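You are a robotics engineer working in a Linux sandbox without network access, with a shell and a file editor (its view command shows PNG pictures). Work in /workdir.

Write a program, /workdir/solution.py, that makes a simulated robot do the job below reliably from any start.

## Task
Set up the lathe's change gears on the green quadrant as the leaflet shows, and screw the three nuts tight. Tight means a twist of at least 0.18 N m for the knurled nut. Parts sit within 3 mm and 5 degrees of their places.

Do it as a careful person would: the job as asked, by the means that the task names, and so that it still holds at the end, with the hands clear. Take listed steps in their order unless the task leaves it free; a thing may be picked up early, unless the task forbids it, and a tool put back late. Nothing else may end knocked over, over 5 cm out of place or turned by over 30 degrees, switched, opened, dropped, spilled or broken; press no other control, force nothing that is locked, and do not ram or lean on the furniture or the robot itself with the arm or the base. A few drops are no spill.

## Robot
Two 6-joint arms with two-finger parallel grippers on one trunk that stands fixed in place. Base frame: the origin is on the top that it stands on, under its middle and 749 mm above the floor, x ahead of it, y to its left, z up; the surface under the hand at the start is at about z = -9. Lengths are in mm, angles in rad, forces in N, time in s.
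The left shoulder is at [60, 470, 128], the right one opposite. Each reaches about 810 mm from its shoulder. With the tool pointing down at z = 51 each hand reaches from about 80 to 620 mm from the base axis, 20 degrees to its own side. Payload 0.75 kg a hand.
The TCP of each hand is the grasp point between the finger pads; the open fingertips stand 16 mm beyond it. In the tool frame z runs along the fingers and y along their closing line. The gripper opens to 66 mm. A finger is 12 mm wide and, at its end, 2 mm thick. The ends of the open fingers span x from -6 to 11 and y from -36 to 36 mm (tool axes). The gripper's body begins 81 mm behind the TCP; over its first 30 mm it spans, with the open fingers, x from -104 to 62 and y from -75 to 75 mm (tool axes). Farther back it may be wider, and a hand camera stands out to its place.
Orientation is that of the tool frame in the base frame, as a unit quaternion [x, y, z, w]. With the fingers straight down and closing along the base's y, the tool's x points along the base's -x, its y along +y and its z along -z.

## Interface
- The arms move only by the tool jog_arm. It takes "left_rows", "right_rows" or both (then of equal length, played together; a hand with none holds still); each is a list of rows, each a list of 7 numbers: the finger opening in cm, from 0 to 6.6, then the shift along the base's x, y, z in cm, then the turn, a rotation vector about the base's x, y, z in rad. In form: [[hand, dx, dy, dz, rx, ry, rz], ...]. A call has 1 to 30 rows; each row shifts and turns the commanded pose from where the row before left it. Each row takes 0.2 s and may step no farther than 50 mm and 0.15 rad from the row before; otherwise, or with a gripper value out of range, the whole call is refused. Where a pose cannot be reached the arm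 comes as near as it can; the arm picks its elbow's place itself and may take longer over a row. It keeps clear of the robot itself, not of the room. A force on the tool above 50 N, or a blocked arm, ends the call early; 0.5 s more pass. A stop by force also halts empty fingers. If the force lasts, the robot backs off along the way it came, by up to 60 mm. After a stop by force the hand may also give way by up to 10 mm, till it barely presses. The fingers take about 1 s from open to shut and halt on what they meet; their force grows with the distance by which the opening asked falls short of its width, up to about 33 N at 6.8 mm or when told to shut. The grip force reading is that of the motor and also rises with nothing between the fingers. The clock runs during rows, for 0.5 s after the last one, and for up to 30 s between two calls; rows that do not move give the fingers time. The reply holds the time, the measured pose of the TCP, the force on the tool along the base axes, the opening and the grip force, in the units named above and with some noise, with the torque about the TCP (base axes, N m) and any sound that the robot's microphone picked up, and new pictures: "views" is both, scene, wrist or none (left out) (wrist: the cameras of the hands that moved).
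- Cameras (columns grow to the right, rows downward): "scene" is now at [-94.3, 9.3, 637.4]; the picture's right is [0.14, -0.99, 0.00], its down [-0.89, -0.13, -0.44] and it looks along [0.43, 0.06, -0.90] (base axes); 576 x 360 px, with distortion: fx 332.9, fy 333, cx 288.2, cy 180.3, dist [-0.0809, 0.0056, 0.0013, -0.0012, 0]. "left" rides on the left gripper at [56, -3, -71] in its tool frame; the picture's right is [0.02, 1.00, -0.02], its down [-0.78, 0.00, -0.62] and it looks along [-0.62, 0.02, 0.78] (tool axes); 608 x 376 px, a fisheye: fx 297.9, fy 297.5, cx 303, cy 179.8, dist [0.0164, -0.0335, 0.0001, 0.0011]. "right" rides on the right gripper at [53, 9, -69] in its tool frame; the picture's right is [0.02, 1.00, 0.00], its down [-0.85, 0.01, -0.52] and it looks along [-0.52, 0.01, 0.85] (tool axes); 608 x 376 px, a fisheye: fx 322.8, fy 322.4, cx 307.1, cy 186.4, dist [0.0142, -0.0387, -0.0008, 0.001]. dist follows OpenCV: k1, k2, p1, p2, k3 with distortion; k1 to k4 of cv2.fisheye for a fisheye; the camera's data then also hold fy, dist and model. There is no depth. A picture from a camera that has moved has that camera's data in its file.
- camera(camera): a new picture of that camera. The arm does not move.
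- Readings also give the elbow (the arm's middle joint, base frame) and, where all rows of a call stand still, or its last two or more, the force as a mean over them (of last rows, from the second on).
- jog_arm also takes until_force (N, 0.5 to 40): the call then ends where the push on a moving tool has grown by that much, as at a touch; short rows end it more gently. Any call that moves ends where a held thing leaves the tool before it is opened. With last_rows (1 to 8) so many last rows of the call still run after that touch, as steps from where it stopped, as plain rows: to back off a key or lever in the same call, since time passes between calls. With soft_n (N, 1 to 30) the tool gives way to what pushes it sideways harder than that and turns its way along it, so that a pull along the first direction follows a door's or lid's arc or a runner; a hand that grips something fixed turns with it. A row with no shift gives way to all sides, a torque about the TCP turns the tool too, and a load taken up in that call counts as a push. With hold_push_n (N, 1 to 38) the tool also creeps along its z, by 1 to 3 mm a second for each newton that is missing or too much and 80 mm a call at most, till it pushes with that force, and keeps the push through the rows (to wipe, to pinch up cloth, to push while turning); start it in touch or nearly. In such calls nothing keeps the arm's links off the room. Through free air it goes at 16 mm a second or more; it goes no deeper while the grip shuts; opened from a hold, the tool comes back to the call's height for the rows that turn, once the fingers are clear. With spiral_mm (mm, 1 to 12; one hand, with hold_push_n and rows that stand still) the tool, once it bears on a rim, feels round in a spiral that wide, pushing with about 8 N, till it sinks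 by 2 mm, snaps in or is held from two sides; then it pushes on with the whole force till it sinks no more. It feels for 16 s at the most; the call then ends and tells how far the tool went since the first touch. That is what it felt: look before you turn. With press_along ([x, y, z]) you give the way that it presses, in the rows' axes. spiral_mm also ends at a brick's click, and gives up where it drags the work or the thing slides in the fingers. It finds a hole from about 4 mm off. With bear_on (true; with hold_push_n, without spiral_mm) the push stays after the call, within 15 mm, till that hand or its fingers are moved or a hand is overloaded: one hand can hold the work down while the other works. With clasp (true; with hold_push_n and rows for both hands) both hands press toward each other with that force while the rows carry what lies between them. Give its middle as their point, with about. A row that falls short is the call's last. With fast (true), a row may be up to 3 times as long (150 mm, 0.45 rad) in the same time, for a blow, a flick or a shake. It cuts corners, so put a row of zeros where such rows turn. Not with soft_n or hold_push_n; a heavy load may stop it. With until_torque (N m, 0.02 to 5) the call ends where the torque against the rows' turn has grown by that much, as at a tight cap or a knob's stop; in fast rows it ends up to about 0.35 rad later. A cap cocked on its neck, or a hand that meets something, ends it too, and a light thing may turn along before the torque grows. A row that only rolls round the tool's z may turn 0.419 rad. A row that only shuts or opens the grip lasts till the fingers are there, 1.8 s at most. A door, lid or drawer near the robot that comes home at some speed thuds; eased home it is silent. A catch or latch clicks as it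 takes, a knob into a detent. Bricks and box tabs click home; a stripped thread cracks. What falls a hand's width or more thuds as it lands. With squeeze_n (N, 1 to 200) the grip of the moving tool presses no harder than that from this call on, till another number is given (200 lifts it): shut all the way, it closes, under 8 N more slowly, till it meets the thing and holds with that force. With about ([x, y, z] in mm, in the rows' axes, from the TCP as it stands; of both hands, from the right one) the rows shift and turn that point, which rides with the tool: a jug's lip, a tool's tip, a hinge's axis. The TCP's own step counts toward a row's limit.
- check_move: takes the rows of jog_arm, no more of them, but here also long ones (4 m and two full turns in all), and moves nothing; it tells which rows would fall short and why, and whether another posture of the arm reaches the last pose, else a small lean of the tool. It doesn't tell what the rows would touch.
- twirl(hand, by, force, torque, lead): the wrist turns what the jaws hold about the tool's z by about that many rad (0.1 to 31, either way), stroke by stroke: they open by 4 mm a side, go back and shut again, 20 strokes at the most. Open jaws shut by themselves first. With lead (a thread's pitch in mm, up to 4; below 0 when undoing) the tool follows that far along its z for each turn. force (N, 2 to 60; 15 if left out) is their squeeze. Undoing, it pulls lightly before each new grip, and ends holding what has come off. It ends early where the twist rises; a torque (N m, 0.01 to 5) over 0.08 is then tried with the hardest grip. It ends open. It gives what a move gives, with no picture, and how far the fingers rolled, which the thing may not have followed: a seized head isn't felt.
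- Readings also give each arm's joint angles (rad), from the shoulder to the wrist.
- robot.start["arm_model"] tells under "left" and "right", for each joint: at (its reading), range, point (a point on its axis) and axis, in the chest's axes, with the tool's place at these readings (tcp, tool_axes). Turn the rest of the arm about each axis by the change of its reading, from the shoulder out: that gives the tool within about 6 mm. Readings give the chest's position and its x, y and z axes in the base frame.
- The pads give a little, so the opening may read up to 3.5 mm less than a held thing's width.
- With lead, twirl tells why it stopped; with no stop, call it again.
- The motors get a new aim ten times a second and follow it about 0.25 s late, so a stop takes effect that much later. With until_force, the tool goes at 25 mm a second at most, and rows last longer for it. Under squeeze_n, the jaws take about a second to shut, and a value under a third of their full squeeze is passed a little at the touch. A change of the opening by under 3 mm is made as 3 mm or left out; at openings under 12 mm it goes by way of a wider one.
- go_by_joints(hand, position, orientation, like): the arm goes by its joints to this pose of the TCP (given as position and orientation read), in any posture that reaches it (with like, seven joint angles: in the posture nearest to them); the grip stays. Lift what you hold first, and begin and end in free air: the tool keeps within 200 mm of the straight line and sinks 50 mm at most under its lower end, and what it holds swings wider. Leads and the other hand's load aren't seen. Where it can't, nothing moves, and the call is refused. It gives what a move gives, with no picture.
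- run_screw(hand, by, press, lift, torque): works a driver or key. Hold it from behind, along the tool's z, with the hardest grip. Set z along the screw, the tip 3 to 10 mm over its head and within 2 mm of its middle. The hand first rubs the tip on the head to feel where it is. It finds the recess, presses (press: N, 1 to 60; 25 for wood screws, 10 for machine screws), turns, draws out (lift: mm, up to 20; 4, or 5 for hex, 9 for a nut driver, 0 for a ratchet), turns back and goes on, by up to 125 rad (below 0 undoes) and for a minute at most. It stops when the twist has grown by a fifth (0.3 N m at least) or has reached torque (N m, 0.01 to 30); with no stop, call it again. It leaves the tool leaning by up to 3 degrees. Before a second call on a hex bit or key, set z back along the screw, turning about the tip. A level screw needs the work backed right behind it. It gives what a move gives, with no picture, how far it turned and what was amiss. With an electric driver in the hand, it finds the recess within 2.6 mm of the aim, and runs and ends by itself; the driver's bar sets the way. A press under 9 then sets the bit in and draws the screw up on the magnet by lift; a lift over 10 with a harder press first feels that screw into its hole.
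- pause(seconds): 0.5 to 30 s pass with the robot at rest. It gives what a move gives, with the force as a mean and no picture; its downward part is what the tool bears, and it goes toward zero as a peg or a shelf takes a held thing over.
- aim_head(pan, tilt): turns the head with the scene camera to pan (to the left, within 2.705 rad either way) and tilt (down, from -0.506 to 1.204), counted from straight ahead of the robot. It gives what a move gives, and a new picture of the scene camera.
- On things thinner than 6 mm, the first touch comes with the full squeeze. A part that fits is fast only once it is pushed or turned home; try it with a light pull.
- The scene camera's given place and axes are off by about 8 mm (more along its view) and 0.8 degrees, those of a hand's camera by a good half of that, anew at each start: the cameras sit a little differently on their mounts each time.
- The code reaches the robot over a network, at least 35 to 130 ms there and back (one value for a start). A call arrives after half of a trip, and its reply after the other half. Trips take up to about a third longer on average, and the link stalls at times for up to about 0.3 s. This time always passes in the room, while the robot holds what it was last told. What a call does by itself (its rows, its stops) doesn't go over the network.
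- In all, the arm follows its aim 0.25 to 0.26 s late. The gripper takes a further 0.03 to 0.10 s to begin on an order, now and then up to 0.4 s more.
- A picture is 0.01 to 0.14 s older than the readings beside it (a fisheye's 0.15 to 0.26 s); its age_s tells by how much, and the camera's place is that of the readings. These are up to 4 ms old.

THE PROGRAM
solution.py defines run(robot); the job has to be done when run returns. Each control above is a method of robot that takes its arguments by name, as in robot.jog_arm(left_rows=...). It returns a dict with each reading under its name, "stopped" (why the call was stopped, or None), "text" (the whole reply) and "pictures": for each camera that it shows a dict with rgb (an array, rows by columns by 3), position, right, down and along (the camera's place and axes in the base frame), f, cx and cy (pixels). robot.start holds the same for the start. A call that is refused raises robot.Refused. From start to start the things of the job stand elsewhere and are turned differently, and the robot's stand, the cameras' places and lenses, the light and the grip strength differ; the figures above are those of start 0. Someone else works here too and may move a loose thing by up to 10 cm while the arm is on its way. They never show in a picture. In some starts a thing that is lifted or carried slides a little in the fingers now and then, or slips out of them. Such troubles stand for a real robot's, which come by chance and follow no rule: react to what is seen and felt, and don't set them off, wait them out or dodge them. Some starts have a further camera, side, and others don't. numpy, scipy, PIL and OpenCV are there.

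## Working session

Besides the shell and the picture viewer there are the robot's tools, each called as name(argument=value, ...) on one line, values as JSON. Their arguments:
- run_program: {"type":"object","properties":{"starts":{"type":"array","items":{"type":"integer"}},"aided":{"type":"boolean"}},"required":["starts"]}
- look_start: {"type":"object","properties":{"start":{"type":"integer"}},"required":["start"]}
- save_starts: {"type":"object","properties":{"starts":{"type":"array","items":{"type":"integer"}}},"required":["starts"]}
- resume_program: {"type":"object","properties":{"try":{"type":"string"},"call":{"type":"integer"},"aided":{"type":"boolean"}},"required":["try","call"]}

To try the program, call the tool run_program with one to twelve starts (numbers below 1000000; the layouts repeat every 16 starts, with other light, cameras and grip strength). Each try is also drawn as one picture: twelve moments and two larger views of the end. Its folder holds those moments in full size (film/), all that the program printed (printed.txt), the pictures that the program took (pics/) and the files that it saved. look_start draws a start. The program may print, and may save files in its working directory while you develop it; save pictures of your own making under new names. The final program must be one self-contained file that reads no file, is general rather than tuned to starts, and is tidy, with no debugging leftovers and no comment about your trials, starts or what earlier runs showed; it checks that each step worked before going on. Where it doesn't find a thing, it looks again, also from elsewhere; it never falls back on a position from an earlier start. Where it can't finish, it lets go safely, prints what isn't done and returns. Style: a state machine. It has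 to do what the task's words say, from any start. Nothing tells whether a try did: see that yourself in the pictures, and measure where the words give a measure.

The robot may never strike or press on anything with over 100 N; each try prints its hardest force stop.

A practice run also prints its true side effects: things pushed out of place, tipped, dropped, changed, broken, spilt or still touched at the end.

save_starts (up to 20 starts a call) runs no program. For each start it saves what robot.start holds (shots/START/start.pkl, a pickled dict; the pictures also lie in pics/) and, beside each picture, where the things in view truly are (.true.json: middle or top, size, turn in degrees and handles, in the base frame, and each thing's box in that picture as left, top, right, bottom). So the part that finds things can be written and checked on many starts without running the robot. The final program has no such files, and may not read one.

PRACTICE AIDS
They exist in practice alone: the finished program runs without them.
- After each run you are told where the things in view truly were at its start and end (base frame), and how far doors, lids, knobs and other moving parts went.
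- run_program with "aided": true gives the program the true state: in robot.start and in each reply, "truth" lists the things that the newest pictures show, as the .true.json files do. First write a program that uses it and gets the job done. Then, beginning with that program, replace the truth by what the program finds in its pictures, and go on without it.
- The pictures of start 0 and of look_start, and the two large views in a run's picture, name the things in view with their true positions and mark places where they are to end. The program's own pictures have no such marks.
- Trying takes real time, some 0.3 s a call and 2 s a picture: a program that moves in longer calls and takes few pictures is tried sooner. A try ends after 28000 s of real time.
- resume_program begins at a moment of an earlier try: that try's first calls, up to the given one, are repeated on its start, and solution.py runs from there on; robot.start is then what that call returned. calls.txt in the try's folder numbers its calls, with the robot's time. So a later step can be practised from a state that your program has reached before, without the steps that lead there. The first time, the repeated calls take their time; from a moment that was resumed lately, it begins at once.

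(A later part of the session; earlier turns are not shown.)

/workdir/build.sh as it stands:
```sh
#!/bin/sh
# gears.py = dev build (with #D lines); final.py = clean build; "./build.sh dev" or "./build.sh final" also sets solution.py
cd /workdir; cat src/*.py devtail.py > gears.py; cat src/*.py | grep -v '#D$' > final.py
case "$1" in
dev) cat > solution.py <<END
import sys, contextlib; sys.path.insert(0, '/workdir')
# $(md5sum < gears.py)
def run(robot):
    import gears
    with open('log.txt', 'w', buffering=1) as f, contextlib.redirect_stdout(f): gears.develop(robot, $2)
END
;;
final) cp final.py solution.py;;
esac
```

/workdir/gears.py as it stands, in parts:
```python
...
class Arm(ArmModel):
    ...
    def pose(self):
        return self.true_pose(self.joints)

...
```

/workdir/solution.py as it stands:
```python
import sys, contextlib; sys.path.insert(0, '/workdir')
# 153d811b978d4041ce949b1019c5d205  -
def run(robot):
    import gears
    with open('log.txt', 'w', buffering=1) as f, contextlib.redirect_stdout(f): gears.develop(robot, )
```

run_program(starts=[15,7,8,12,3,10])

```text
start 15: the program ran to its end; ended at 3384 s after 2030 calls; force stops 0; side effects: none; picture: runs/038_start15/film.png
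truly, at the start (base frame, mm): steel change gear middle [420.0, -158.0, 2.0], turned -39.0 degrees; iron change gear middle [207.0, -307.0, 2.0], turned -20.0 degrees; brass change gear middle [182.0, -31.0, 2.0], turned 180.0 degrees; fibre change gear middle [305.0, -304.0, 2.0], turned 47.0 degrees; gear bush middle [203.0, 77.0, 10.0], turned 152.0 degrees; gear bush middle [299.0, 247.0, 10.0], turned -164.0 degrees; gear bush middle [276.0, 124.0, 10.0], turned 155.0 degrees; spacer collar middle [453.0, 72.0, 2.0], turned -87.0 degrees; spacer collar middle [456.0, -46.0, 2.0], turned 152.0 degrees; tie bar middle [207.0, -170.0, 1.0], turned 42.0 degrees; knurled nut middle [453.0, -96.0, 4.0], turned 13.0 degrees; knurled nut middle [353.0, -176.0, 4.0], turned 132.0 degrees; knurled nut middle [127.0, -68.0, 4.0], turned -136.0 degrees; nylon change gear middle [412.0, 208.0, 2.0], turned -86.0 degrees; leaflet middle [602.0, 117.0, 138.0], turned -82.0 degrees
truly, at the end (base frame, mm): steel change gear middle [302.0, -2.0, 39.0], turned 34.0 degrees; iron change gear middle [309.0, -48.0, 39.0], turned 49.0 degrees; brass change gear middle [309.0, -47.0, 49.0], turned -142.0 degrees; fibre change gear middle [316.0, -92.0, 49.0], turned 139.0 degrees; gear bush middle [309.0, -47.0, 42.0], turned 177.0 degrees; gear bush middle [316.0, -92.0, 42.0], turned -125.0 degrees; gear bush middle [302.0, -2.0, 42.0], turned 119.0 degrees; spacer collar middle [302.0, -2.0, 49.0], turned -4.0 degrees; tie bar middle [309.0, -47.0, 60.0], turned -81.0 degrees; knurled nut middle [316.0, -92.0, 72.0], turned 150.0 degrees; knurled nut middle [309.0, -47.0, 72.0], turned -17.0 degrees; knurled nut middle [302.0, -2.0, 72.0], turned 113.0 degrees; nylon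 change gear middle [412.0, 208.0, 2.0], turned -86.0 degrees; tool box middle [578.0, 549.0, 20.0], turned -63.0 degrees

start 7: the program ran to its end; ended at 3324 s after 2036 calls; force stops 0; side effects: none; picture: runs/038_start7/film.png
truly, at the start (base frame, mm): steel change gear middle [103.0, -94.0, 1.0], turned -20.0 degrees; iron change gear middle [300.0, -86.0, 1.0], turned -46.0 degrees; brass change gear middle [29.0, -165.0, 1.0], turned -105.0 degrees; fibre change gear middle [375.0, 173.0, 1.0], turned -167.0 degrees; gear bush middle [119.0, 202.0, 8.0], turned -62.0 degrees; gear bush middle [242.0, 234.0, 8.0], turned -82.0 degrees; gear bush middle [175.0, -16.0, 8.0], turned 139.0 degrees; spacer collar middle [179.0, 51.0, 1.0], turned -176.0 degrees; spacer collar middle [445.0, 68.0, 1.0], turned 161.0 degrees; tie bar middle [279.0, 184.0, 0.0], turned -177.0 degrees; knurled nut middle [467.0, -97.0, 3.0], turned 26.0 degrees; knurled nut middle [401.0, 88.0, 3.0], turned 97.0 degrees; knurled nut middle [208.0, -390.0, 3.0], turned 174.0 degrees; nylon change gear middle [300.0, 297.0, 1.0], turned -128.0 degrees; leaflet middle [601.0, 221.0, 133.0], turned -87.0 degrees
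truly, at the end (base frame, mm): steel change gear middle [292.0, 84.0, 33.0], turned -40.0 degrees; iron change gear middle [298.0, 44.0, 33.0], turned -118.0 degrees; brass change gear middle [298.0, 44.0, 43.0], turned -158.0 degrees; fibre change gear middle [305.0, 4.0, 43.0], turned 129.0 degrees; gear bush middle [305.0, 5.0, 36.0], turned 115.0 degrees; spacer collar middle [305.0, 4.0, 33.0], turned 159.0 degrees; spacer collar middle [292.0, 83.0, 43.0], turned -99.0 degrees; tie bar middle [298.0, 44.0, 52.0], turned 99.0 degrees; knurled nut middle [305.0, 4.0, 63.0], turned 173.0 degrees; knurled nut middle [292.0, 83.0, 63.0], turned 178.0 degrees; knurled nut middle [298.0, 44.0, 63.0], turned -136.0 degrees; nylon change gear middle [300.0, 297.0, 1.0], turned -128.0 degrees; leaflet middle [601.0, 221.0, 133.0], turned -87.0 degrees; tool box middle [594.0, 697.0, 19.0], turned -64.0 degrees

start 8: the program ran to its end; ended at 3075 s after 1926 calls; force stops 0; side effects: none; picture: runs/038_start8/film.png
truly, at the start (base frame, mm): steel change gear middle [381.0, 112.0, 1.0], turned -15.0 degrees; iron change gear middle [440.0, -119.0, 1.0], turned -144.0 degrees; brass change gear middle [417.0, -204.0, 1.0], turned 33.0 degrees; fibre change gear middle [348.0, -359.0, 1.0], turned 76.0 degrees; gear bush middle [132.0, 242.0, 8.0], turned 104.0 degrees; gear bush middle [88.0, 328.0, 8.0], turned 36.0 degrees; gear bush middle [292.0, 321.0, 8.0], turned 139.0 degrees; spacer collar middle [347.0, -121.0, 1.0], turned -10.0 degrees; spacer collar middle [127.0, -118.0, 1.0], turned 1.0 degrees; tie bar middle [25.0, -130.0, 0.0], turned -20.0 degrees; knurled nut middle [136.0, 76.0, 3.0], turned 22.0 degrees;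 knurled nut middle [292.0, -215.0, 3.0], turned -1.0 degrees; knurled nut middle [273.0, -258.0, 3.0], turned 20.0 degrees; leaflet middle [591.0, 43.0, 119.0], turned -86.0 degrees; nylon change gear middle [414.0, 249.0, 1.0], turned -68.0 degrees
truly, at the end (base frame, mm):

start 12: the program ran to its end; ended at 3143 s after 1978 calls; force stops 0; side effects: none; picture: runs/038_start12/film.png
truly, at the start (base frame, mm): steel change gear middle [81.0, 51.0, -1.0], turned -132.0 degrees; iron change gear middle [185.0, -104.0, -1.0], turned 74.0 degrees; brass change gear middle [269.0, -224.0, -1.0], turned -40.0 degrees; fibre change gear middle [345.0, 226.0, -1.0], turned 179.0 degrees; gear bush middle [301.0, 173.0, 7.0], turned -168.0 degrees; gear bush middle [126.0, 139.0, 7.0], turned 105.0 degrees; gear bush middle [157.0, 52.0, 7.0], turned 6.0 degrees; spacer collar middle [157.0, 241.0, -1.0], turned -50.0 degrees; spacer collar middle [421.0, -88.0, -1.0], turned -70.0 degrees; tie bar middle [47.0, -136.0, -2.0], turned -131.0 degrees; knurled nut middle [328.0, -88.0, 1.0], turned -170.0 degrees; knurled nut middle [141.0, -13.0, 1.0], turned -122.0 degrees; knurled nut middle [375.0, -59.0, 1.0], turned 155.0 degrees; leaflet middle [568.0, 65.0, 137.0], turned -82.0 degrees; nylon change gear middle [285.0, 336.0, -1.0], turned -89.0 degrees
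truly, at the end (base frame, mm): steel change gear middle [218.0, 72.0, 35.0], turned -25.0 degrees; iron change gear middle [226.0, 28.0, 35.0], turned 65.0 degrees; brass change gear middle [226.0, 28.0, 46.0], turned -9.0 degrees; fibre change gear middle [235.0, -15.0, 46.0], turned 134.0 degrees; gear bush middle [235.0, -15.0, 39.0], turned -103.0 degrees; spacer collar middle [217.0, 72.0, 46.0], turned 19.0 degrees; tie bar middle [226.0, 29.0, 56.0], turned 101.0 degrees; knurled nut middle [226.0, 28.0, 68.0], turned -134.0 degrees; knurled nut middle [218.0, 72.0, 68.0], turned 144.0 degrees; knurled nut middle [235.0, -15.0, 68.0], turned 170.0 degrees; nylon change gear middle [285.0, 336.0, -1.0], turned -89.0 degrees; tool box middle [456.0, 680.0, 20.0], turned -134.0 degrees

start 3: the program ran to its end; ended at 2856 s after 1872 calls; force stops 0; side effects: none; picture: runs/038_start3/film.png
truly, at the start (base frame, mm): steel change gear middle [192.0, -15.0, 1.0], turned -47.0 degrees; iron change gear middle [-33.0, 201.0, 1.0], turned 141.0 degrees; brass change gear middle [231.0, -77.0, 1.0], turned 153.0 degrees; fibre change gear middle [189.0, 162.0, 1.0], turned 40.0 degrees; gear bush middle [155.0, 263.0, 8.0], turned -37.0 degrees; gear bush middle [324.0, 160.0, 8.0], turned 118.0 degrees; gear bush middle [240.0, 280.0, 8.0], turned -144.0 degrees; spacer collar middle [413.0, -27.0, 1.0], turned 52.0 degrees; spacer collar middle [330.0, 29.0, 1.0], turned -63.0 degrees; tie bar middle [99.0, 117.0, 0.0], turned -7.0 degrees; knurled nut middle [108.0, -23.0, 3.0], turned -50.0 degrees; knurled nut middle [154.0, -171.0, 3.0], turned 177.0 degrees; knurled nut middle [374.0, -207.0, 3.0], turned 65.0 degrees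; nylon change gear middle [353.0, 342.0, 1.0], turned -113.0 degrees; leaflet middle [596.0, 95.0, 133.0], turned -80.0 degrees
truly, at the end (base frame, mm): steel change gear middle [249.0, 79.0, 34.0], turned -144.0 degrees; iron change gear middle [259.0, 40.0, 34.0], turned 157.0 degrees; brass change gear middle [259.0, 40.0, 44.0], turned -153.0 degrees; fibre change gear middle [269.0, 1.0, 44.0], turned 34.0 degrees; gear bush middle [270.0, 1.0, 37.0], turned -67.0 degrees; spacer collar middle [249.0, 79.0, 44.0], turned -7.0 degrees; spacer collar middle [270.0, 1.0, 34.0], turned 12.0 degrees; tie bar middle [259.0, 40.0, 53.0], turned -75.0 degrees; knurled nut middle [270.0, 1.0, 63.0], turned -93.0 degrees; knurled nut middle [250.0, 79.0, 63.0], turned 105.0 degrees; knurled nut middle [260.0, 40.0, 63.0], turned 85.0 degrees; nylon change gear middle [353.0, 342.0, 1.0], turned -113.0 degrees; tool box middle [512.0, 661.0, 22.0], turned -92.0 degrees

start 10: the program ran to its end; ended at 3108 s after 2139 calls; force stops 1, the hardest at 58 N; side effects: none; picture: runs/038_start10/film.png
truly, at the start (base frame, mm): steel change gear middle [375.0, 128.0, 2.0], turned 120.0 degrees; iron change gear middle [161.0, -52.0, 2.0], turned -66.0 degrees; brass change gear middle [209.0, 91.0, 2.0], turned 45.0 degrees; fibre change gear middle [268.0, -183.0, 2.0], turned -131.0 degrees; gear bush middle [347.0, -17.0, 9.0], turned -130.0 degrees; gear bush middle [305.0, 219.0, 9.0], turned 71.0 degrees; gear bush middle [56.0, 224.0, 9.0], turned 60.0 degrees; spacer collar middle [80.0, -106.0, 2.0], turned 172.0 degrees; spacer collar middle [332.0, -312.0, 2.0], turned -38.0 degrees; tie bar middle [462.0, -208.0,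 1.0], turned 13.0 degrees; knurled nut middle [84.0, 124.0, 4.0], turned -37.0 degrees; knurled nut middle [332.0, 136.0, 4.0], turned -130.0 degrees; knurled nut middle [392.0, -9.0, 4.0], turned -52.0 degrees; nylon change gear middle [347.0, 284.0, 2.0], turned -87.0 degrees; leaflet middle [625.0, 78.0, 125.0], turned -75.0 degrees
truly, at the end (base frame, mm): steel change gear middle [275.0, 18.0, 35.0], turned 55.0 degrees; iron change gear middle [283.0, -21.0, 35.0], turned -27.0 degrees; brass change gear middle [283.0, -21.0, 44.0], turned 11.0 degrees; fibre change gear middle [290.0, -62.0, 44.0], turned -63.0 degrees; gear bush middle [291.0, -62.0, 38.0], turned 125.0 degrees; spacer collar middle [275.0, 18.0, 44.0], turned 46.0 degrees; tie bar middle [283.0, -22.0, 54.0], turned 101.0 degrees; knurled nut middle [275.0, 18.0, 64.0], turned 70.0 degrees; knurled nut middle [283.0, -22.0, 64.0], turned -69.0 degrees; knurled nut middle [291.0, -62.0, 64.0], turned 59.0 degrees; nylon change gear middle [347.0, 284.0, 2.0], turned -87.0 degrees; tool box middle [573.0, 594.0, 22.0], turned -75.0 degrees
```

```bash
cd /workdir; for s in 15 7 8 12 3 10; do echo "== $s"; grep -hE "Setback|put|wigg|stalled|Not done|HEARD|cpu" runs/038_start$s/log.txt | cut -c1-200; done
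```

```text
== 15
254 set_down   put [131.6  29. ] 0.6 [ 0.  -1.5  8.9]
  wiggled 17.7 [0.6 0.9] [-1.  -4.1 17.7]
540 approach Setback in approach: no hand can get there
581 set_down   put [129.7  30.8] 0.1 [-1.  -0.4  4.9]
Setback in approach: the collar is no longer there
cpu 101 mem 329
== 7
225 carry   HEARD 227 thud
Setback in carry: the left arm was stopped: stopped in row 12 (left hand): the held thing left the tool; the commanded pose is now the measured one
255 set_down   put [164.4 135.8] 0.1 [-0.5 -0.6  7.2]
362 set_down   put [191.2 -29. ] 1.2 [ 0.1 -2.6  7.4]
682 set_down   put [131.4 -13.9] 0.5 [-0.3 -1.8  8.3]
1345 set_down   put [135.8 -18.5] 0.1 [0.  0.  9.4]
cpu 90 mem 331
== 8
166 carry   HEARD 168 thud
Setback in carry: the left arm was stopped: stopped in row 8 (left hand): the held thing left the tool; the commanded pose is now the measured one
270 set_down   put [129.9  -5.6] 0.3 [-0.2 -0.5  8.8]
  wiggled 0.2 [0.1 0.7] [-0.5  0.1  9.9]
Setback in grasp: the right arm was stopped: stopped in row 7 (right hand): the held thing left the tool; the commanded pose is now the measured one
cpu 82 mem 328
== 12
241 set_down   put [355.7 103.5] 1.6 [-0.9 -1.   7.8]
Setback in grasp: the right arm was stopped: stopped in row 8 (right hand): the held thing left the tool; the commanded pose is now the measured one
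489 set_down   put [325.2 106.5] 0.6 [1.6 0.8 5.6]
Setback in approach: the steel gear is no longer there
930 set_down   put [143.1 -77.6] 1.1 [-0.2  0.8  6.5]
1065 carry Setback in carry: the right arm was stopped: stopped in row 1 (right hand): the held thing left the tool; the commanded pose is now the measured one
cpu 101 mem 331
== 3
494 set_down   put [355.8 149.5] 0.6 [-0.1 -1.2  7.6]
790 set_down   put [160.  29.] -0.8 [-1.  -2.8  8.4]
Setback in grasp: the left arm was stopped: stopped in row 8 (left hand): the held thing left the tool; the commanded pose is now the measured one
1022 set_down   put [160.1  29.4] -0.1 [ 0.1 -0.2  6.4]
1080 set_down   put [340.8 134.4] 3.4 [-1.1 -0.6  8.2]
cpu 90 mem 331
== 10
169 set_down   put [ 358.7 -164.5] -0.5 [-1.6 -4.  10.4]
292 set_down Setback in set_down: the left arm was stopped: stopped in row 1 (left hand): the held thing left the tool; the commanded pose is now the measured one
530 press   stalled 8.2
  stalled 8.0
Setback in press: the steel gear is not home
569 press   stalled 8.3
Setback in press: the left arm was stopped: stopped in row 6 (left hand): the force on the tool passed its limit at 58 N (the readings are from after the stop); the commanded pose is now the measured 
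  wiggled 0.9 [0.5 0.8] [2.7 1.6 8.2]
cpu 84 mem 331
```

View /workdir/runs/038_start8/film.png

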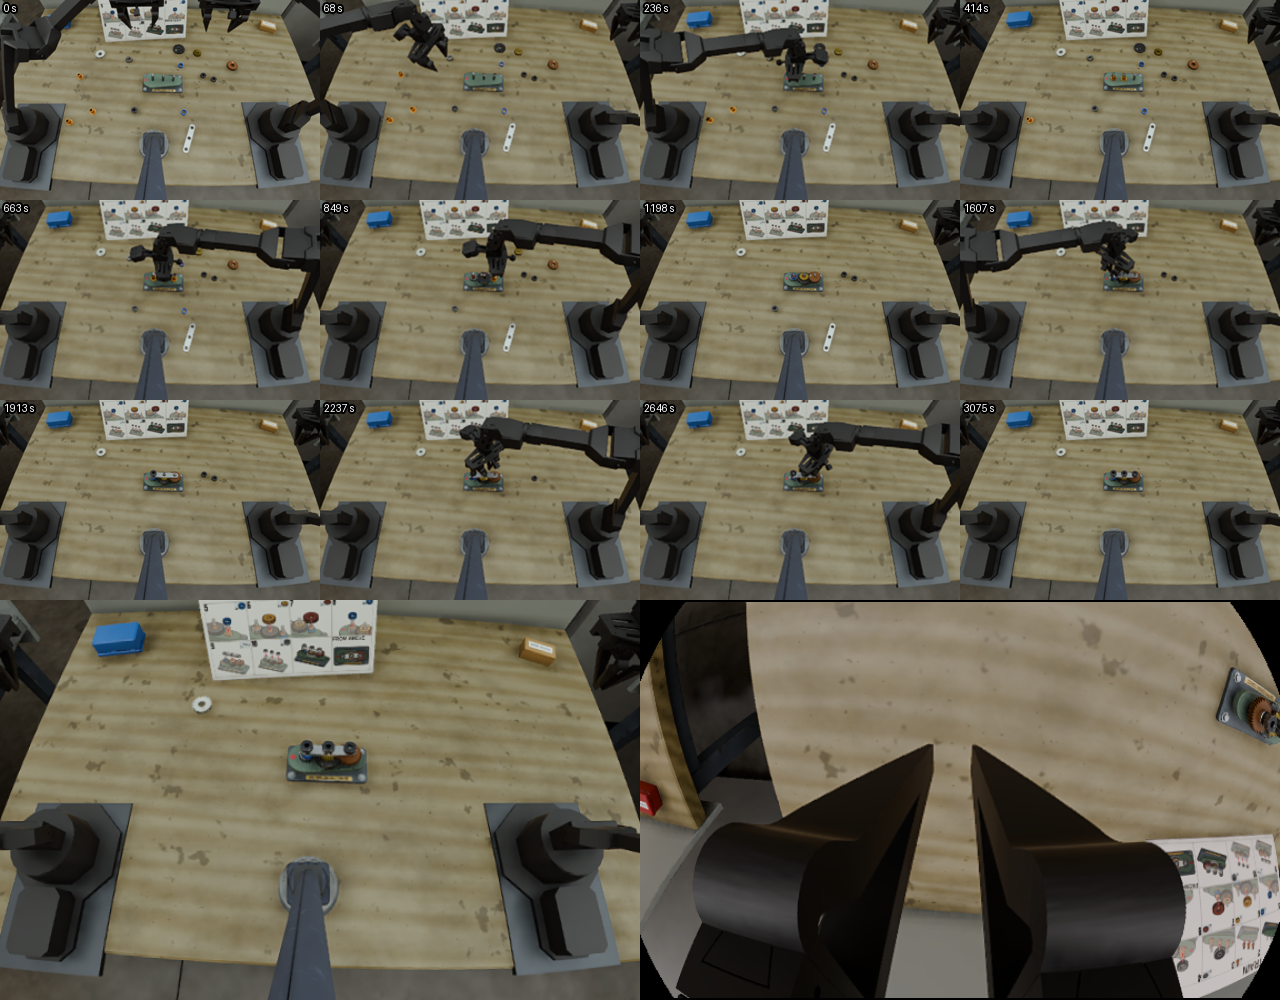

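```bash
cd /workdir && for s in 15 7 8 12 3 10; do echo "== $s"; grep -hE "stroke|pressed" runs/038_start$s/log.txt | grep -vE "0\.00 \[\]" | cut -c1-200; done; cat runs/038_start15/printed.txt | head -20; ls runs/038_start15
```

```text
== 15
410 press   pressed 1.2 [ 1.2 -0.4] [-2.4  1.7 39.2]
498 press   pressed 1.1 [0.1 0.1] [ 1.4  4.4 38.7]
684 press   pressed 1.3 [-0.5  0.7] [ 1.4 -0.4 45.8]
774 press   pressed 1.1 [ 0.4 -0.2] [-2.  -3.1 39. ]
860 press   pressed 1.0 [0.3 0.3] [-2.1 -3.3 38.2]
992 press   pressed -0.9 [-0.6  0.3] [ 1.   0.6 43.7]
1084 press   pressed 1.8 [-0.   0.2] [ 0.3 -2.6  8.3]
  stroke [0.5 1.1 0.5] [-1.5 -2.6  1.8] 0.40 [37 36 45]
1394 press   pressed 1.6 [0.1 0.5] [1.3 1.6 7.5]
  stroke [0.5 2.5 0.6] [-3.  -8.1  1.8] 0.51 [47 52 54]
1709 press   pressed 1.6 [-0.5  0.3] [-0.2  0.1  8.6]
  stroke [-0.2  0.5  0.7] [-0.1  0.4  3.2] 0.37 [32 37 39]
2009 press   pressed 1.6 [-0.3  0.4] [-2.4 -3.5  9.7]
== 7
452 press   pressed -1.3 [0.5 0.3] [ 1.8 -3.7 40. ]
542 press   pressed -1.6 [ 0.8 -0.1] [-0.8  0.1 44.1]
629 press   pressed -1.5 [0.6 0.8] [ 2.1 -4.  39.5]
759 press   pressed -1.8 [0.6 1.4] [ 1.6 -3.3 39.4]
839 press   pressed -1.7 [0.6 1. ] [ 0.  -4.1 41.5]
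924 press   pressed -1.6 [0.2 0.8] [-1.7  1.3 37.1]
998 press   pressed 0.3 [0.4 0.3] [-0.3 -0.7  7.7]
  stroke [-0.1  0.1  1.9] [ 1.6 -2.2  1.6] 0.32 [20 24 31 32 31 27 21 20 18 20 19 34 35]
1299 press   pressed 0.1 [-0.2 -0.1] [0.  0.3 9.8]
  stroke [0.5 0.  0.5] [ 0.8 -2.1 -1.7] 0.32 [27 24 28 22 27 22 17 15 19 28 28 32 35]
1676 press   pressed 0.2 [-0.2 -0.4] [-1.5  2.4  8.6]
  stroke [-0.   0.3  1.9] [ 0.5 -0.5  1.2] 0.30 [23 22 17 19 23 23 30 31 29 21 21 22 15]
2013 press   pressed 0.5 [ 0.  -1.5] [-0.1 -1.3  9.2]
== 8
441 press   pressed 0.2 [-0.1  0.4] [-0.3  0.9 39.3]
527 press   pressed 1.0 [-0.7 -0.5] [ 1.2 -0.5 42.7]
621 press   pressed 0.1 [-0.1  0.6] [ 0.2 -0.2 39. ]
706 press   pressed 0.2 [ 0.1 -0.6] [-1.5 -2.7 38. ]
791 press   pressed 0.2 [-0.4 -0.2] [-0.9 -2.6 38.7]
875 press   pressed 0.2 [-0.5 -0.2] [ 0.3 -0.3 38.4]
961 press   pressed 1.2 [ 0.2 -0.3] [-0.3 -0.7  7.1]
  stroke [0.4 0.3 1.6] [ 1.1 -2.   0.4] 0.24 [21 17 11 14 10 17 25 23 24 23 16 16 18]
  stroke [-0.6 -0.3  1. ] [ 0.8 -1.4  1. ] 0.26 [24 24 18 13 10 16 21 27 24 26 23 14 17]
1294 press   pressed 1.4 [-0.1  1.1] [ 1.6 -0.2  6.6]
  stroke [-0.1  0.2  0.2] [ 1.5 -0.5  3.2] 0.27 [18 19 18 16 17 28 23 28 23 20 17 18 23]
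1591 press   pressed 0.9 [ 0.2 -0. ] [-1.1 -3.2  8.6]
  stroke [ 0.6 -0.5  0.5] [-0.7  0.7  1. ] 0.33 [30 32 34]
1904 press   pressed 1.1 [ 0.6 -0.4] [-1.6  0.   8.8]
== 12
434 press   pressed 0.0 [-0.7  0.4] [ 2.1  4.4 43.6]
586 press   pressed -0.2 [-0.2 -0.1] [ 1.6 -2.9 45.6]
676 press   pressed -0.3 [-0.2 -0.1] [ 1.6  0.2 40.7]
797 press   pressed 0.1 [-0.4 -0.5] [-1.2 -2.7 38. ]
878 press   pressed -0.7 [0.  0.5] [-1.3  3.4 38.4]
1018 press   pressed -0.3 [0.1 0.8] [-0.3 -2.8 38.2]
1123 press   pressed 1.0 [-0.1 -0.1] [ 0.3 -4.1  7.3]
  stroke [0.5 0.1 1.1] [ 0.4 -4.4  4.4] 0.35 [27 34 41]
1397 press   pressed 1.0 [-0.7 -0.2] [-1.1  1.8  8. ]
  stroke [ 0.9 -0.5  0.7] [0.4 2.3 0.5] 0.35 [22 25 33 37 34]
1685 press   pressed 0.8 [ 0.3 -0.2] [ 0.6 -0.2  7.9]
  stroke [-0.   0.5  2.2] [ 2.1 -3.3  4.3] 0.36 [29 38 40]
1957 press   pressed 0.9 [-0.5 -0.7] [0.8 3.1 7.6]
== 3
346 press   pressed -0.2 [-0.7 -0.3] [ 3.5 -1.7 38.2]
438 press   pressed -0.2 [ 1.2 -1.2] [-3.7  4.3 45. ]
573 press   pressed -0.1 [-0.9 -0.1] [ 2.5 -1.8 39.8]
659 press   pressed 0.2 [-1.5  0.9] [ 0.7 -6.4 37. ]
740 press   pressed -0.3 [-0.7  0.7] [ 0.6 -0.8 39.6]
867 press   pressed -0.3 [-0.8  0.6] [-0.4  1.9 38.5]
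948 press   pressed 1.1 [-0.4  0.3] [ 0.2 -1.6  7.3]
  stroke [-0.7 -0.2  1.9] [ 0.8 -3.4  0. ] 0.32 [19 24 21 18 16 16 20 22 21 33 40]
1337 press   pressed 0.8 [-0.1  0.4] [-1.3  0.9  8.8]
  stroke [ 1.5 -3.1  1. ] [ 3.5  8.9 -5.7] 0.34 [23 20 19 14 21 24 30 33 36]
1588 press   pressed 0.8 [-0.1  0.4] [-1.2 -2.5  7. ]
  stroke [ 0.8 -0.1  1.9] [-1.8  3.2 -3.1] 0.30 [21 19 22 21 25 27 32 28 29 25 17 13  8]
1851 press   pressed 0.9 [0.9 0.6] [ 0.2 -1.4  7.6]
== 10
427 press   pressed -0.3 [ 0.7 -0.3] [-0.4 -2.1 37.6]
  pressed 8.0 [-0.3 -1.3] [-1.2  5.7 39. ]
617 press   pressed 0.9 [-0.3  0.3] [-3.4  3.8 40.8]
723 press   pressed -0.2 [-0.2  0.4] [-1.8 -0.6 39.9]
804 press   pressed 0.5 [-0.2  0.6] [-0.3  1.1 35.7]
898 press   pressed -0.6 [0.3 0.1] [-1.7 -3.3 39.8]
990 press   pressed -0.3 [-0.1 -0.9] [ 1.2  3.9 42.4]
1083 press   pressed 0.7 [ 0.1 -0.3] [-0.2 -2.2  7.1]
  stroke [0.2 0.2 0.9] [ 0.8 -4.7  5.1] 0.32 [27 29 39]
1394 press   pressed 1.0 [ 0.  -0.1] [ 1.1 -1.5  8. ]
  stroke [-0.2  0.3  0.6] [ 1.  -7.4  7.2] 0.47 [40 46 55]
1781 press   pressed 1.4 [-0.1 -0.9] [-3.5  5.6  7.8]
  stroke [0.1 0.4 1.2] [ 1.  -0.7  0.8] 0.39 [23 32 37 47]
2107 press   pressed 0.5 [-0.7 -1. ] [1.6 0.3 7.6]
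cal.pkl
calls.txt
film
film.png
log.txt
pics
printed.txt
shots.pks
solution.py
states.pks
trace.pks
```

run_program(starts=[48,49,54,61,50,62])

```text
start 48: the program ran to its end; ended at 2644 s after 1747 calls; force stops 0; side effects: none; picture: runs/039_start48/film.png
truly, at the start (base frame, mm): steel change gear middle [325.0, -265.0, -4.0], turned -83.0 degrees; iron change gear middle [143.0, 320.0, -4.0], turned -15.0 degrees; brass change gear middle [153.0, -89.0, -4.0], turned -74.0 degrees; fibre change gear middle [374.0, 235.0, -4.0], turned 95.0 degrees; gear bush middle [128.0, -15.0, 3.0], turned -51.0 degrees; gear bush middle [19.0, 196.0, 3.0], turned -174.0 degrees; gear bush middle [125.0, 98.0, 3.0], turned -96.0 degrees; spacer collar middle [409.0, 75.0, -4.0], turned -26.0 degrees; spacer collar middle [351.0, 17.0, -4.0], turned -72.0 degrees; tie bar middle [305.0, 134.0, -5.0], turned 94.0 degrees; knurled nut middle [358.0, -30.0, -2.0], turned 124.0 degrees; knurled nut middle [442.0, -158.0, -2.0], turned -57.0 degrees; knurled nut middle [308.0, -74.0, -2.0], turned 43.0 degrees; nylon change gear middle [229.0, 272.0, -4.0], turned -26.0 degrees; leaflet middle [580.0, 56.0, 131.0], turned -81.0 degrees
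truly, at the end (base frame, mm): steel change gear middle [221.0, 56.0, 29.0], turned -1.0 degrees; iron change gear middle [232.0, 17.0, 29.0], turned -170.0 degrees; brass change gear middle [232.0, 17.0, 39.0], turned -33.0 degrees; fibre change gear middle [243.0, -24.0, 39.0], turned -179.0 degrees; gear bush middle [243.0, -24.0, 33.0], turned -175.0 degrees; spacer collar middle [221.0, 57.0, 39.0], turned 63.0 degrees; spacer collar middle [243.0, -24.0, 29.0], turned -103.0 degrees; tie bar middle [232.0, 17.0, 49.0], turned 105.0 degrees; knurled nut middle [243.0, -23.0, 60.0], turned 6.0 degrees; knurled nut middle [232.0, 17.0, 60.0], turned 55.0 degrees; knurled nut middle [221.0, 57.0, 60.0], turned -157.0 degrees; nylon change gear middle [229.0, 272.0, -4.0], turned -26.0 degrees; tool box middle [444.0, 706.0, 17.0], turned -99.0 degrees

start 49: the program ran to its end; ended at 2689 s after 1813 calls; force stops 0; side effects: none; picture: runs/039_start49/film.png
truly, at the start (base frame, mm): steel change gear middle [239.0, -228.0, 1.0], turned -130.0 degrees; iron change gear middle [220.0, 102.0, 1.0], turned -72.0 degrees; brass change gear middle [314.0, -243.0, 1.0], turned 7.0 degrees; fibre change gear middle [337.0, -137.0, 1.0], turned -138.0 degrees; gear bush middle [47.0, 171.0, 9.0], turned -91.0 degrees; gear bush middle [417.0, 135.0, 9.0], turned 9.0 degrees; gear bush middle [232.0, 274.0, 9.0], turned -107.0 degrees; spacer collar middle [292.0, 101.0, 1.0], turned -92.0 degrees; spacer collar middle [183.0, -4.0, 1.0], turned 54.0 degrees; tie bar middle [363.0, -21.0, 0.0], turned -121.0 degrees; knurled nut middle [91.0, -80.0, 3.0], turned -120.0 degrees; knurled nut middle [312.0, -369.0, 3.0], turned -129.0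 degrees; knurled nut middle [231.0, -332.0, 3.0], turned -143.0 degrees; nylon change gear middle [441.0, 192.0, 1.0], turned -44.0 degrees; leaflet middle [583.0, -127.0, 134.0], turned -109.0 degrees
truly, at the end (base frame, mm): steel change gear middle [256.0, -10.0, 37.0], turned -91.0 degrees; iron change gear middle [248.0, -54.0, 37.0], turned -80.0 degrees; brass change gear middle [248.0, -54.0, 48.0], turned 63.0 degrees; fibre change gear middle [239.0, -98.0, 48.0], turned -84.0 degrees; gear bush middle [256.0, -10.0, 41.0], turned -113.0 degrees; gear bush middle [239.0, -98.0, 41.0], turned 62.0 degrees; gear bush middle [248.0, -54.0, 41.0], turned -116.0 degrees; spacer collar middle [256.0, -10.0, 48.0], turned -134.0 degrees; tie bar middle [248.0, -54.0, 58.0], turned -101.0 degrees; knurled nut middle [256.0, -10.0, 70.0], turned -52.0 degrees; knurled nut middle [248.0, -54.0, 70.0], turned -62.0 degrees; knurled nut middle [239.0, -98.0, 70.0], turned -94.0 degrees; small carton middle [508.0, -647.0, 19.0], turned -45.0 degrees; nylon change gear middle [441.0, 192.0, 1.0], turned -44.0 degrees

start 54: the program ran to its end; ended at 3103 s after 2007 calls; force stops 0; side effects: none; picture: runs/039_start54/film.png
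truly, at the start (base frame, mm): 
truly, at the end (base frame, mm):

start 61: the program ran to its end; ended at 2980 s after 1866 calls; force stops 0; side effects: none; picture: runs/039_start61/film.png
truly, at the start (base frame, mm): steel change gear middle [297.0, -14.0, -2.0], turned -31.0 degrees; iron change gear middle [303.0, 146.0, -2.0], turned 64.0 degrees; brass change gear middle [197.0, -220.0, -2.0], turned -56.0 degrees; fibre change gear middle [334.0, 76.0, -2.0], turned 103.0 degrees; gear bush middle [155.0, 177.0, 5.0], turned -130.0 degrees; gear bush middle [222.0, 333.0, 5.0], turned 27.0 degrees; gear bush middle [269.0, 222.0, 5.0], turned -159.0 degrees; spacer collar middle [326.0, -336.0, -2.0], turned 51.0 degrees; spacer collar middle [218.0, -146.0, -2.0], turned 134.0 degrees; tie bar middle [353.0, -13.0, -3.0], turned -93.0 degrees; knurled nut middle [113.0, -198.0, 0.0], turned 96.0 degrees; knurled nut middle [277.0, -138.0, 0.0], turned -92.0 degrees; knurled nut middle [407.0, -80.0, 0.0], turned -124.0 degrees; nylon change gear middle [328.0, 246.0, -2.0], turned -116.0 degrees; leaflet middle [555.0, 100.0, 134.0], turned -83.0 degrees
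truly, at the end (base frame, mm): steel change gear middle [223.0, 37.0, 30.0], turned 46.0 degrees; iron change gear middle [223.0, -2.0, 30.0], turned 9.0 degrees; brass change gear middle [223.0, -3.0, 39.0], turned -16.0 degrees; fibre change gear middle [223.0, -42.0, 39.0], turned 40.0 degrees; gear bush middle [223.0, -3.0, 33.0], turned -161.0 degrees; gear bush middle [223.0, -42.0, 33.0], turned -34.0 degrees; gear bush middle [223.0, 37.0, 33.0], turned 141.0 degrees; spacer collar middle [223.0, -42.0, 30.0], turned 179.0 degrees; tie bar middle [223.0, -3.0, 48.0], turned -90.0 degrees; knurled nut middle [223.0, -3.0, 58.0], turned 149.0 degrees; knurled nut middle [223.0, 37.0, 58.0], turned -32.0 degrees; knurled nut middle [223.0, -42.0, 58.0], turned 166.0 degrees; nylon change gear middle [328.0, 246.0, -2.0], turned -116.0 degrees; small carton middle [574.0, -541.0, 10.0], turned -49.0 degrees; tool box middle [620.0, 542.0, 18.0], turned -126.0 degrees

start 50: the program ran to its end; ended at 3208 s after 2115 calls; force stops 0; side effects: none; picture: runs/039_start50/film.png
truly, at the start (base frame, mm): 
truly, at the end (base frame, mm): steel change gear middle [255.0, -42.0, 35.0], turned 66.0 degrees; iron change gear middle [250.0, -87.0, 35.0], turned -111.0 degrees; brass change gear middle [251.0, -86.0, 46.0], turned 114.0 degrees; fibre change gear middle [245.0, -131.0, 46.0], turned -83.0 degrees; gear bush middle [250.0, -86.0, 39.0], turned -120.0 degrees; gear bush middle [245.0, -131.0, 39.0], turned -54.0 degrees; gear bush middle [255.0, -42.0, 39.0], turned -141.0 degrees; spacer collar middle [255.0, -42.0, 46.0], turned -34.0 degrees; tie bar middle [250.0, -87.0, 57.0], turned -97.0 degrees; knurled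 nut middle [255.0, -42.0, 68.0], turned 143.0 degrees; knurled nut middle [245.0, -131.0, 68.0], turned 160.0 degrees; knurled nut middle [250.0, -87.0, 68.0], turned 22.0 degrees; small carton middle [548.0, -684.0, 11.0], turned -119.0 degrees

start 62: the program ran to its end; ended at 3107 s after 2011 calls; force stops 0; side effects: none; picture: runs/039_start62/film.png
truly, at the start (base frame, mm): steel change gear middle [473.0, -310.0, -2.0], turned -4.0 degrees; iron change gear middle [479.0, 41.0, -2.0], turned 46.0 degrees; brass change gear middle [248.0, 99.0, -2.0], turned 54.0 degrees; fibre change gear middle [346.0, -167.0, -2.0], turned 93.0 degrees; gear bush middle [331.0, 494.0, 6.0], turned 172.0 degrees; gear bush middle [335.0, 339.0, 6.0], turned -151.0 degrees; gear bush middle [303.0, 286.0, 6.0], turned -101.0 degrees; spacer collar middle [250.0, -93.0, -2.0], turned -15.0 degrees; spacer collar middle [180.0, 1.0, -2.0], turned -140.0 degrees; tie bar middle [228.0, -276.0, -3.0], turned 174.0 degrees; knurled nut middle [51.0, -67.0, 0.0], turned -117.0 degrees; knurled nut middle [407.0, -136.0, 0.0], turned -48.0 degrees; knurled nut middle [90.0, 116.0, 0.0], turned -153.0 degrees; leaflet middle [635.0, 54.0, 133.0], turned -97.0 degrees; nylon change gear middle [502.0, 280.0, -2.0], turned -67.0 degrees
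truly, at the end (base frame, mm): steel change gear middle [321.0, 94.0, 33.0], turned 31.0 degrees; iron change gear middle [317.0, 51.0, 33.0], turned -30.0 degrees; brass change gear middle [317.0, 52.0, 43.0], turned -35.0 degrees; fibre change gear middle [313.0, 8.0, 43.0], turned 145.0 degrees; gear bush middle [313.0, 8.0, 37.0], turned 59.0 degrees; gear bush middle [321.0, 94.0, 37.0], turned 165.0 degrees; spacer collar middle [313.0, 8.0, 33.0], turned 50.0 degrees; spacer collar middle [321.0, 94.0, 43.0], turned -176.0 degrees; tie bar middle [317.0, 51.0, 53.0], turned -96.0 degrees; knurled nut middle [317.0, 51.0, 65.0], turned -102.0 degrees; knurled nut middle [313.0, 9.0, 65.0], turned 12.0 degrees; knurled nut middle [321.0, 94.0, 65.0], turned -117.0 degrees; nylon change gear middle [502.0, 280.0, -2.0], turned -67.0 degrees
```

```bash
cd /workdir; cat > rep.sh <<'E'
#!/bin/sh
for d in /workdir/runs/$1_start*; do echo "== $(basename $d) | $(grep -hE 'stroke' $d/log.txt | grep -v '0\.00 \[\]' | sed -E 's/.*\] ([0-9.]+) \[.*/\1/' | tr '\n' ' ') | $(grep -hoE 'pressed [-0-9.]+' $d/log.txt | cut -d' ' -f2 | tr '\n' ' ') | puts $(grep -c ' put ' $d/log.txt)"; grep -hE "Setback|wigg|stalled|Not done|HEARD|Error" $d/log.txt | sed -e 's/; the commanded pose.*//' -e 's/arm was stopped: stopped in row//' | cut -c1-150; done
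E
chmod +x rep.sh; ./rep.sh 039
```

```text
== 039_start48 | 0.45 0.50 0.44  | 0.4 -0.1 0.4 -0.3 0.3 0.3 1.5 0.7 0.5 0.8  | puts 0
  wiggled 1.2 [-0.4 -0.2] [ 0.6  4.  10.2]
  wiggled 1.6 [-0.2 -0.3] [-0.6  5.1  7.7]
  wiggled 15.3 [0.3 0.5] [ 0.2 -0.9 18.7]
  wiggled 1.3 [0.3 1.6] [ 0.4  1.6 11.2]
  wiggled 1.3 [ 0.2 -1.1] [ 2.6 -4.4 13.4]
== 039_start49 | 0.34 0.40 0.39  | -0.6 -0.9 -0.8 -1.0 -0.9 -0.7 0.3 0.1 0.1 0.4  | puts 4
  wiggled 1.4 [-0.1  1. ] [-2.8 -7.8 10.1]
== 039_start50 | 0.43 0.35 0.35  | -0.0 0.4 -0.0 -0.1 -0.2 0.5 0.7 0.7 0.4 0.7  | puts 6
== 039_start54 | 0.34 0.36 0.31  | -0.3 0.1 0.0 -0.2 0.0 0.0 0.9 0.9 0.4 0.3  | puts 3
== 039_start61 | 0.33 0.32 0.32  | -0.1 -0.2 -0.6 -0.4 -0.0 -0.6 0.4 0.5 0.5 0.4  | puts 0
== 039_start62 | 0.30 0.30 0.20 0.30  | 0.5 0.5 -0.4 0.7 -0.0 0.6 1.3 1.3 1.1 0.9  | puts 4
```

View /workdir/runs/039_start54/film.png

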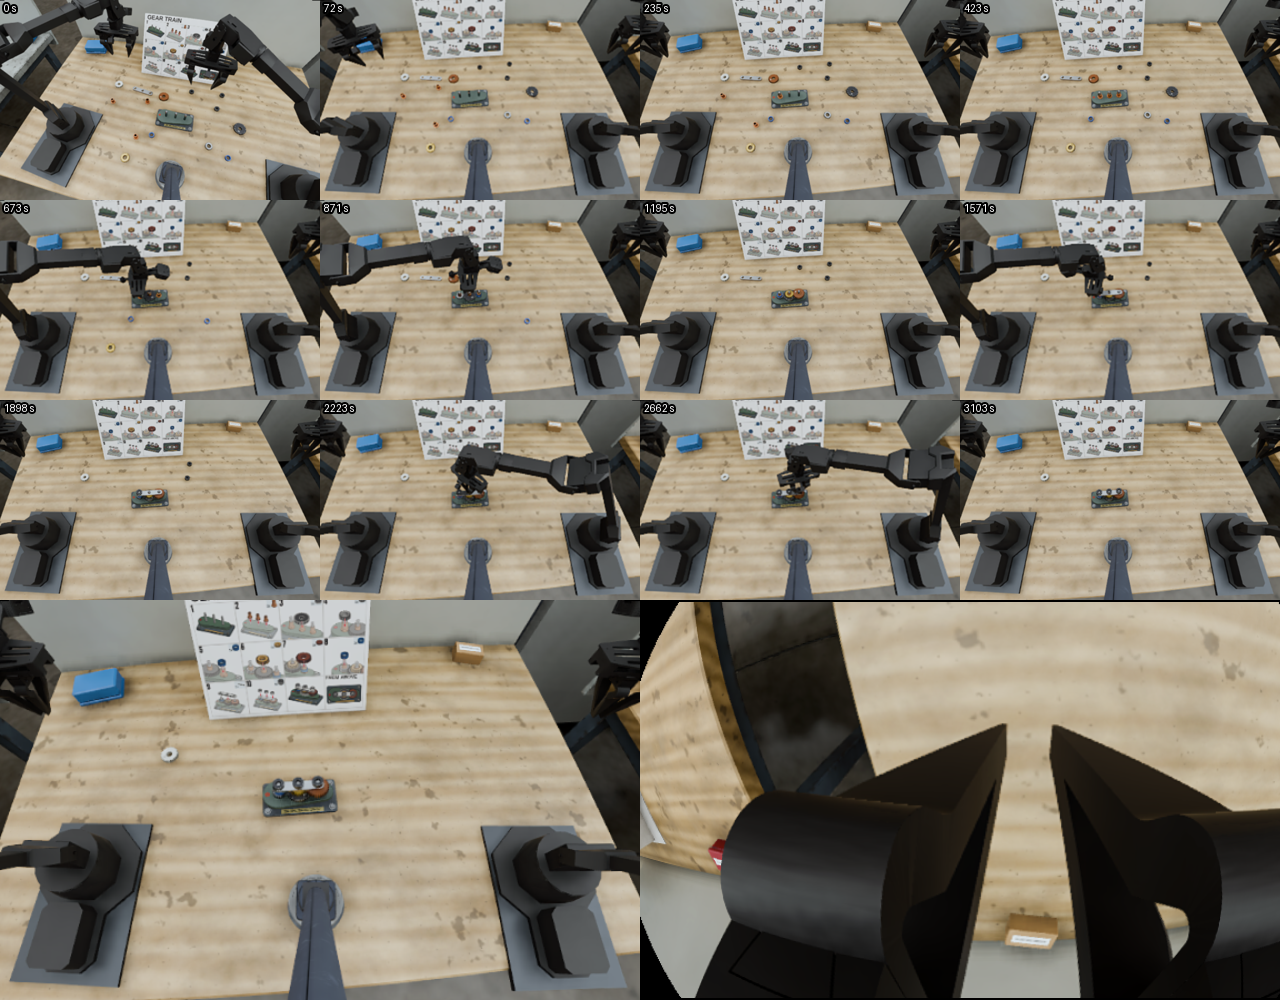

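```bash
cd /workdir && ./build.sh final && cp final.py final_v1.py && cp -r src src_v1 && python3 -m pyflakes solution.py 2>/dev/null; python3 -c "import solution" && wc solution.py && grep -n "#D\|develop\|pickle\|open(" solution.py
```

```text
 1667  9587 79423 solution.py
```

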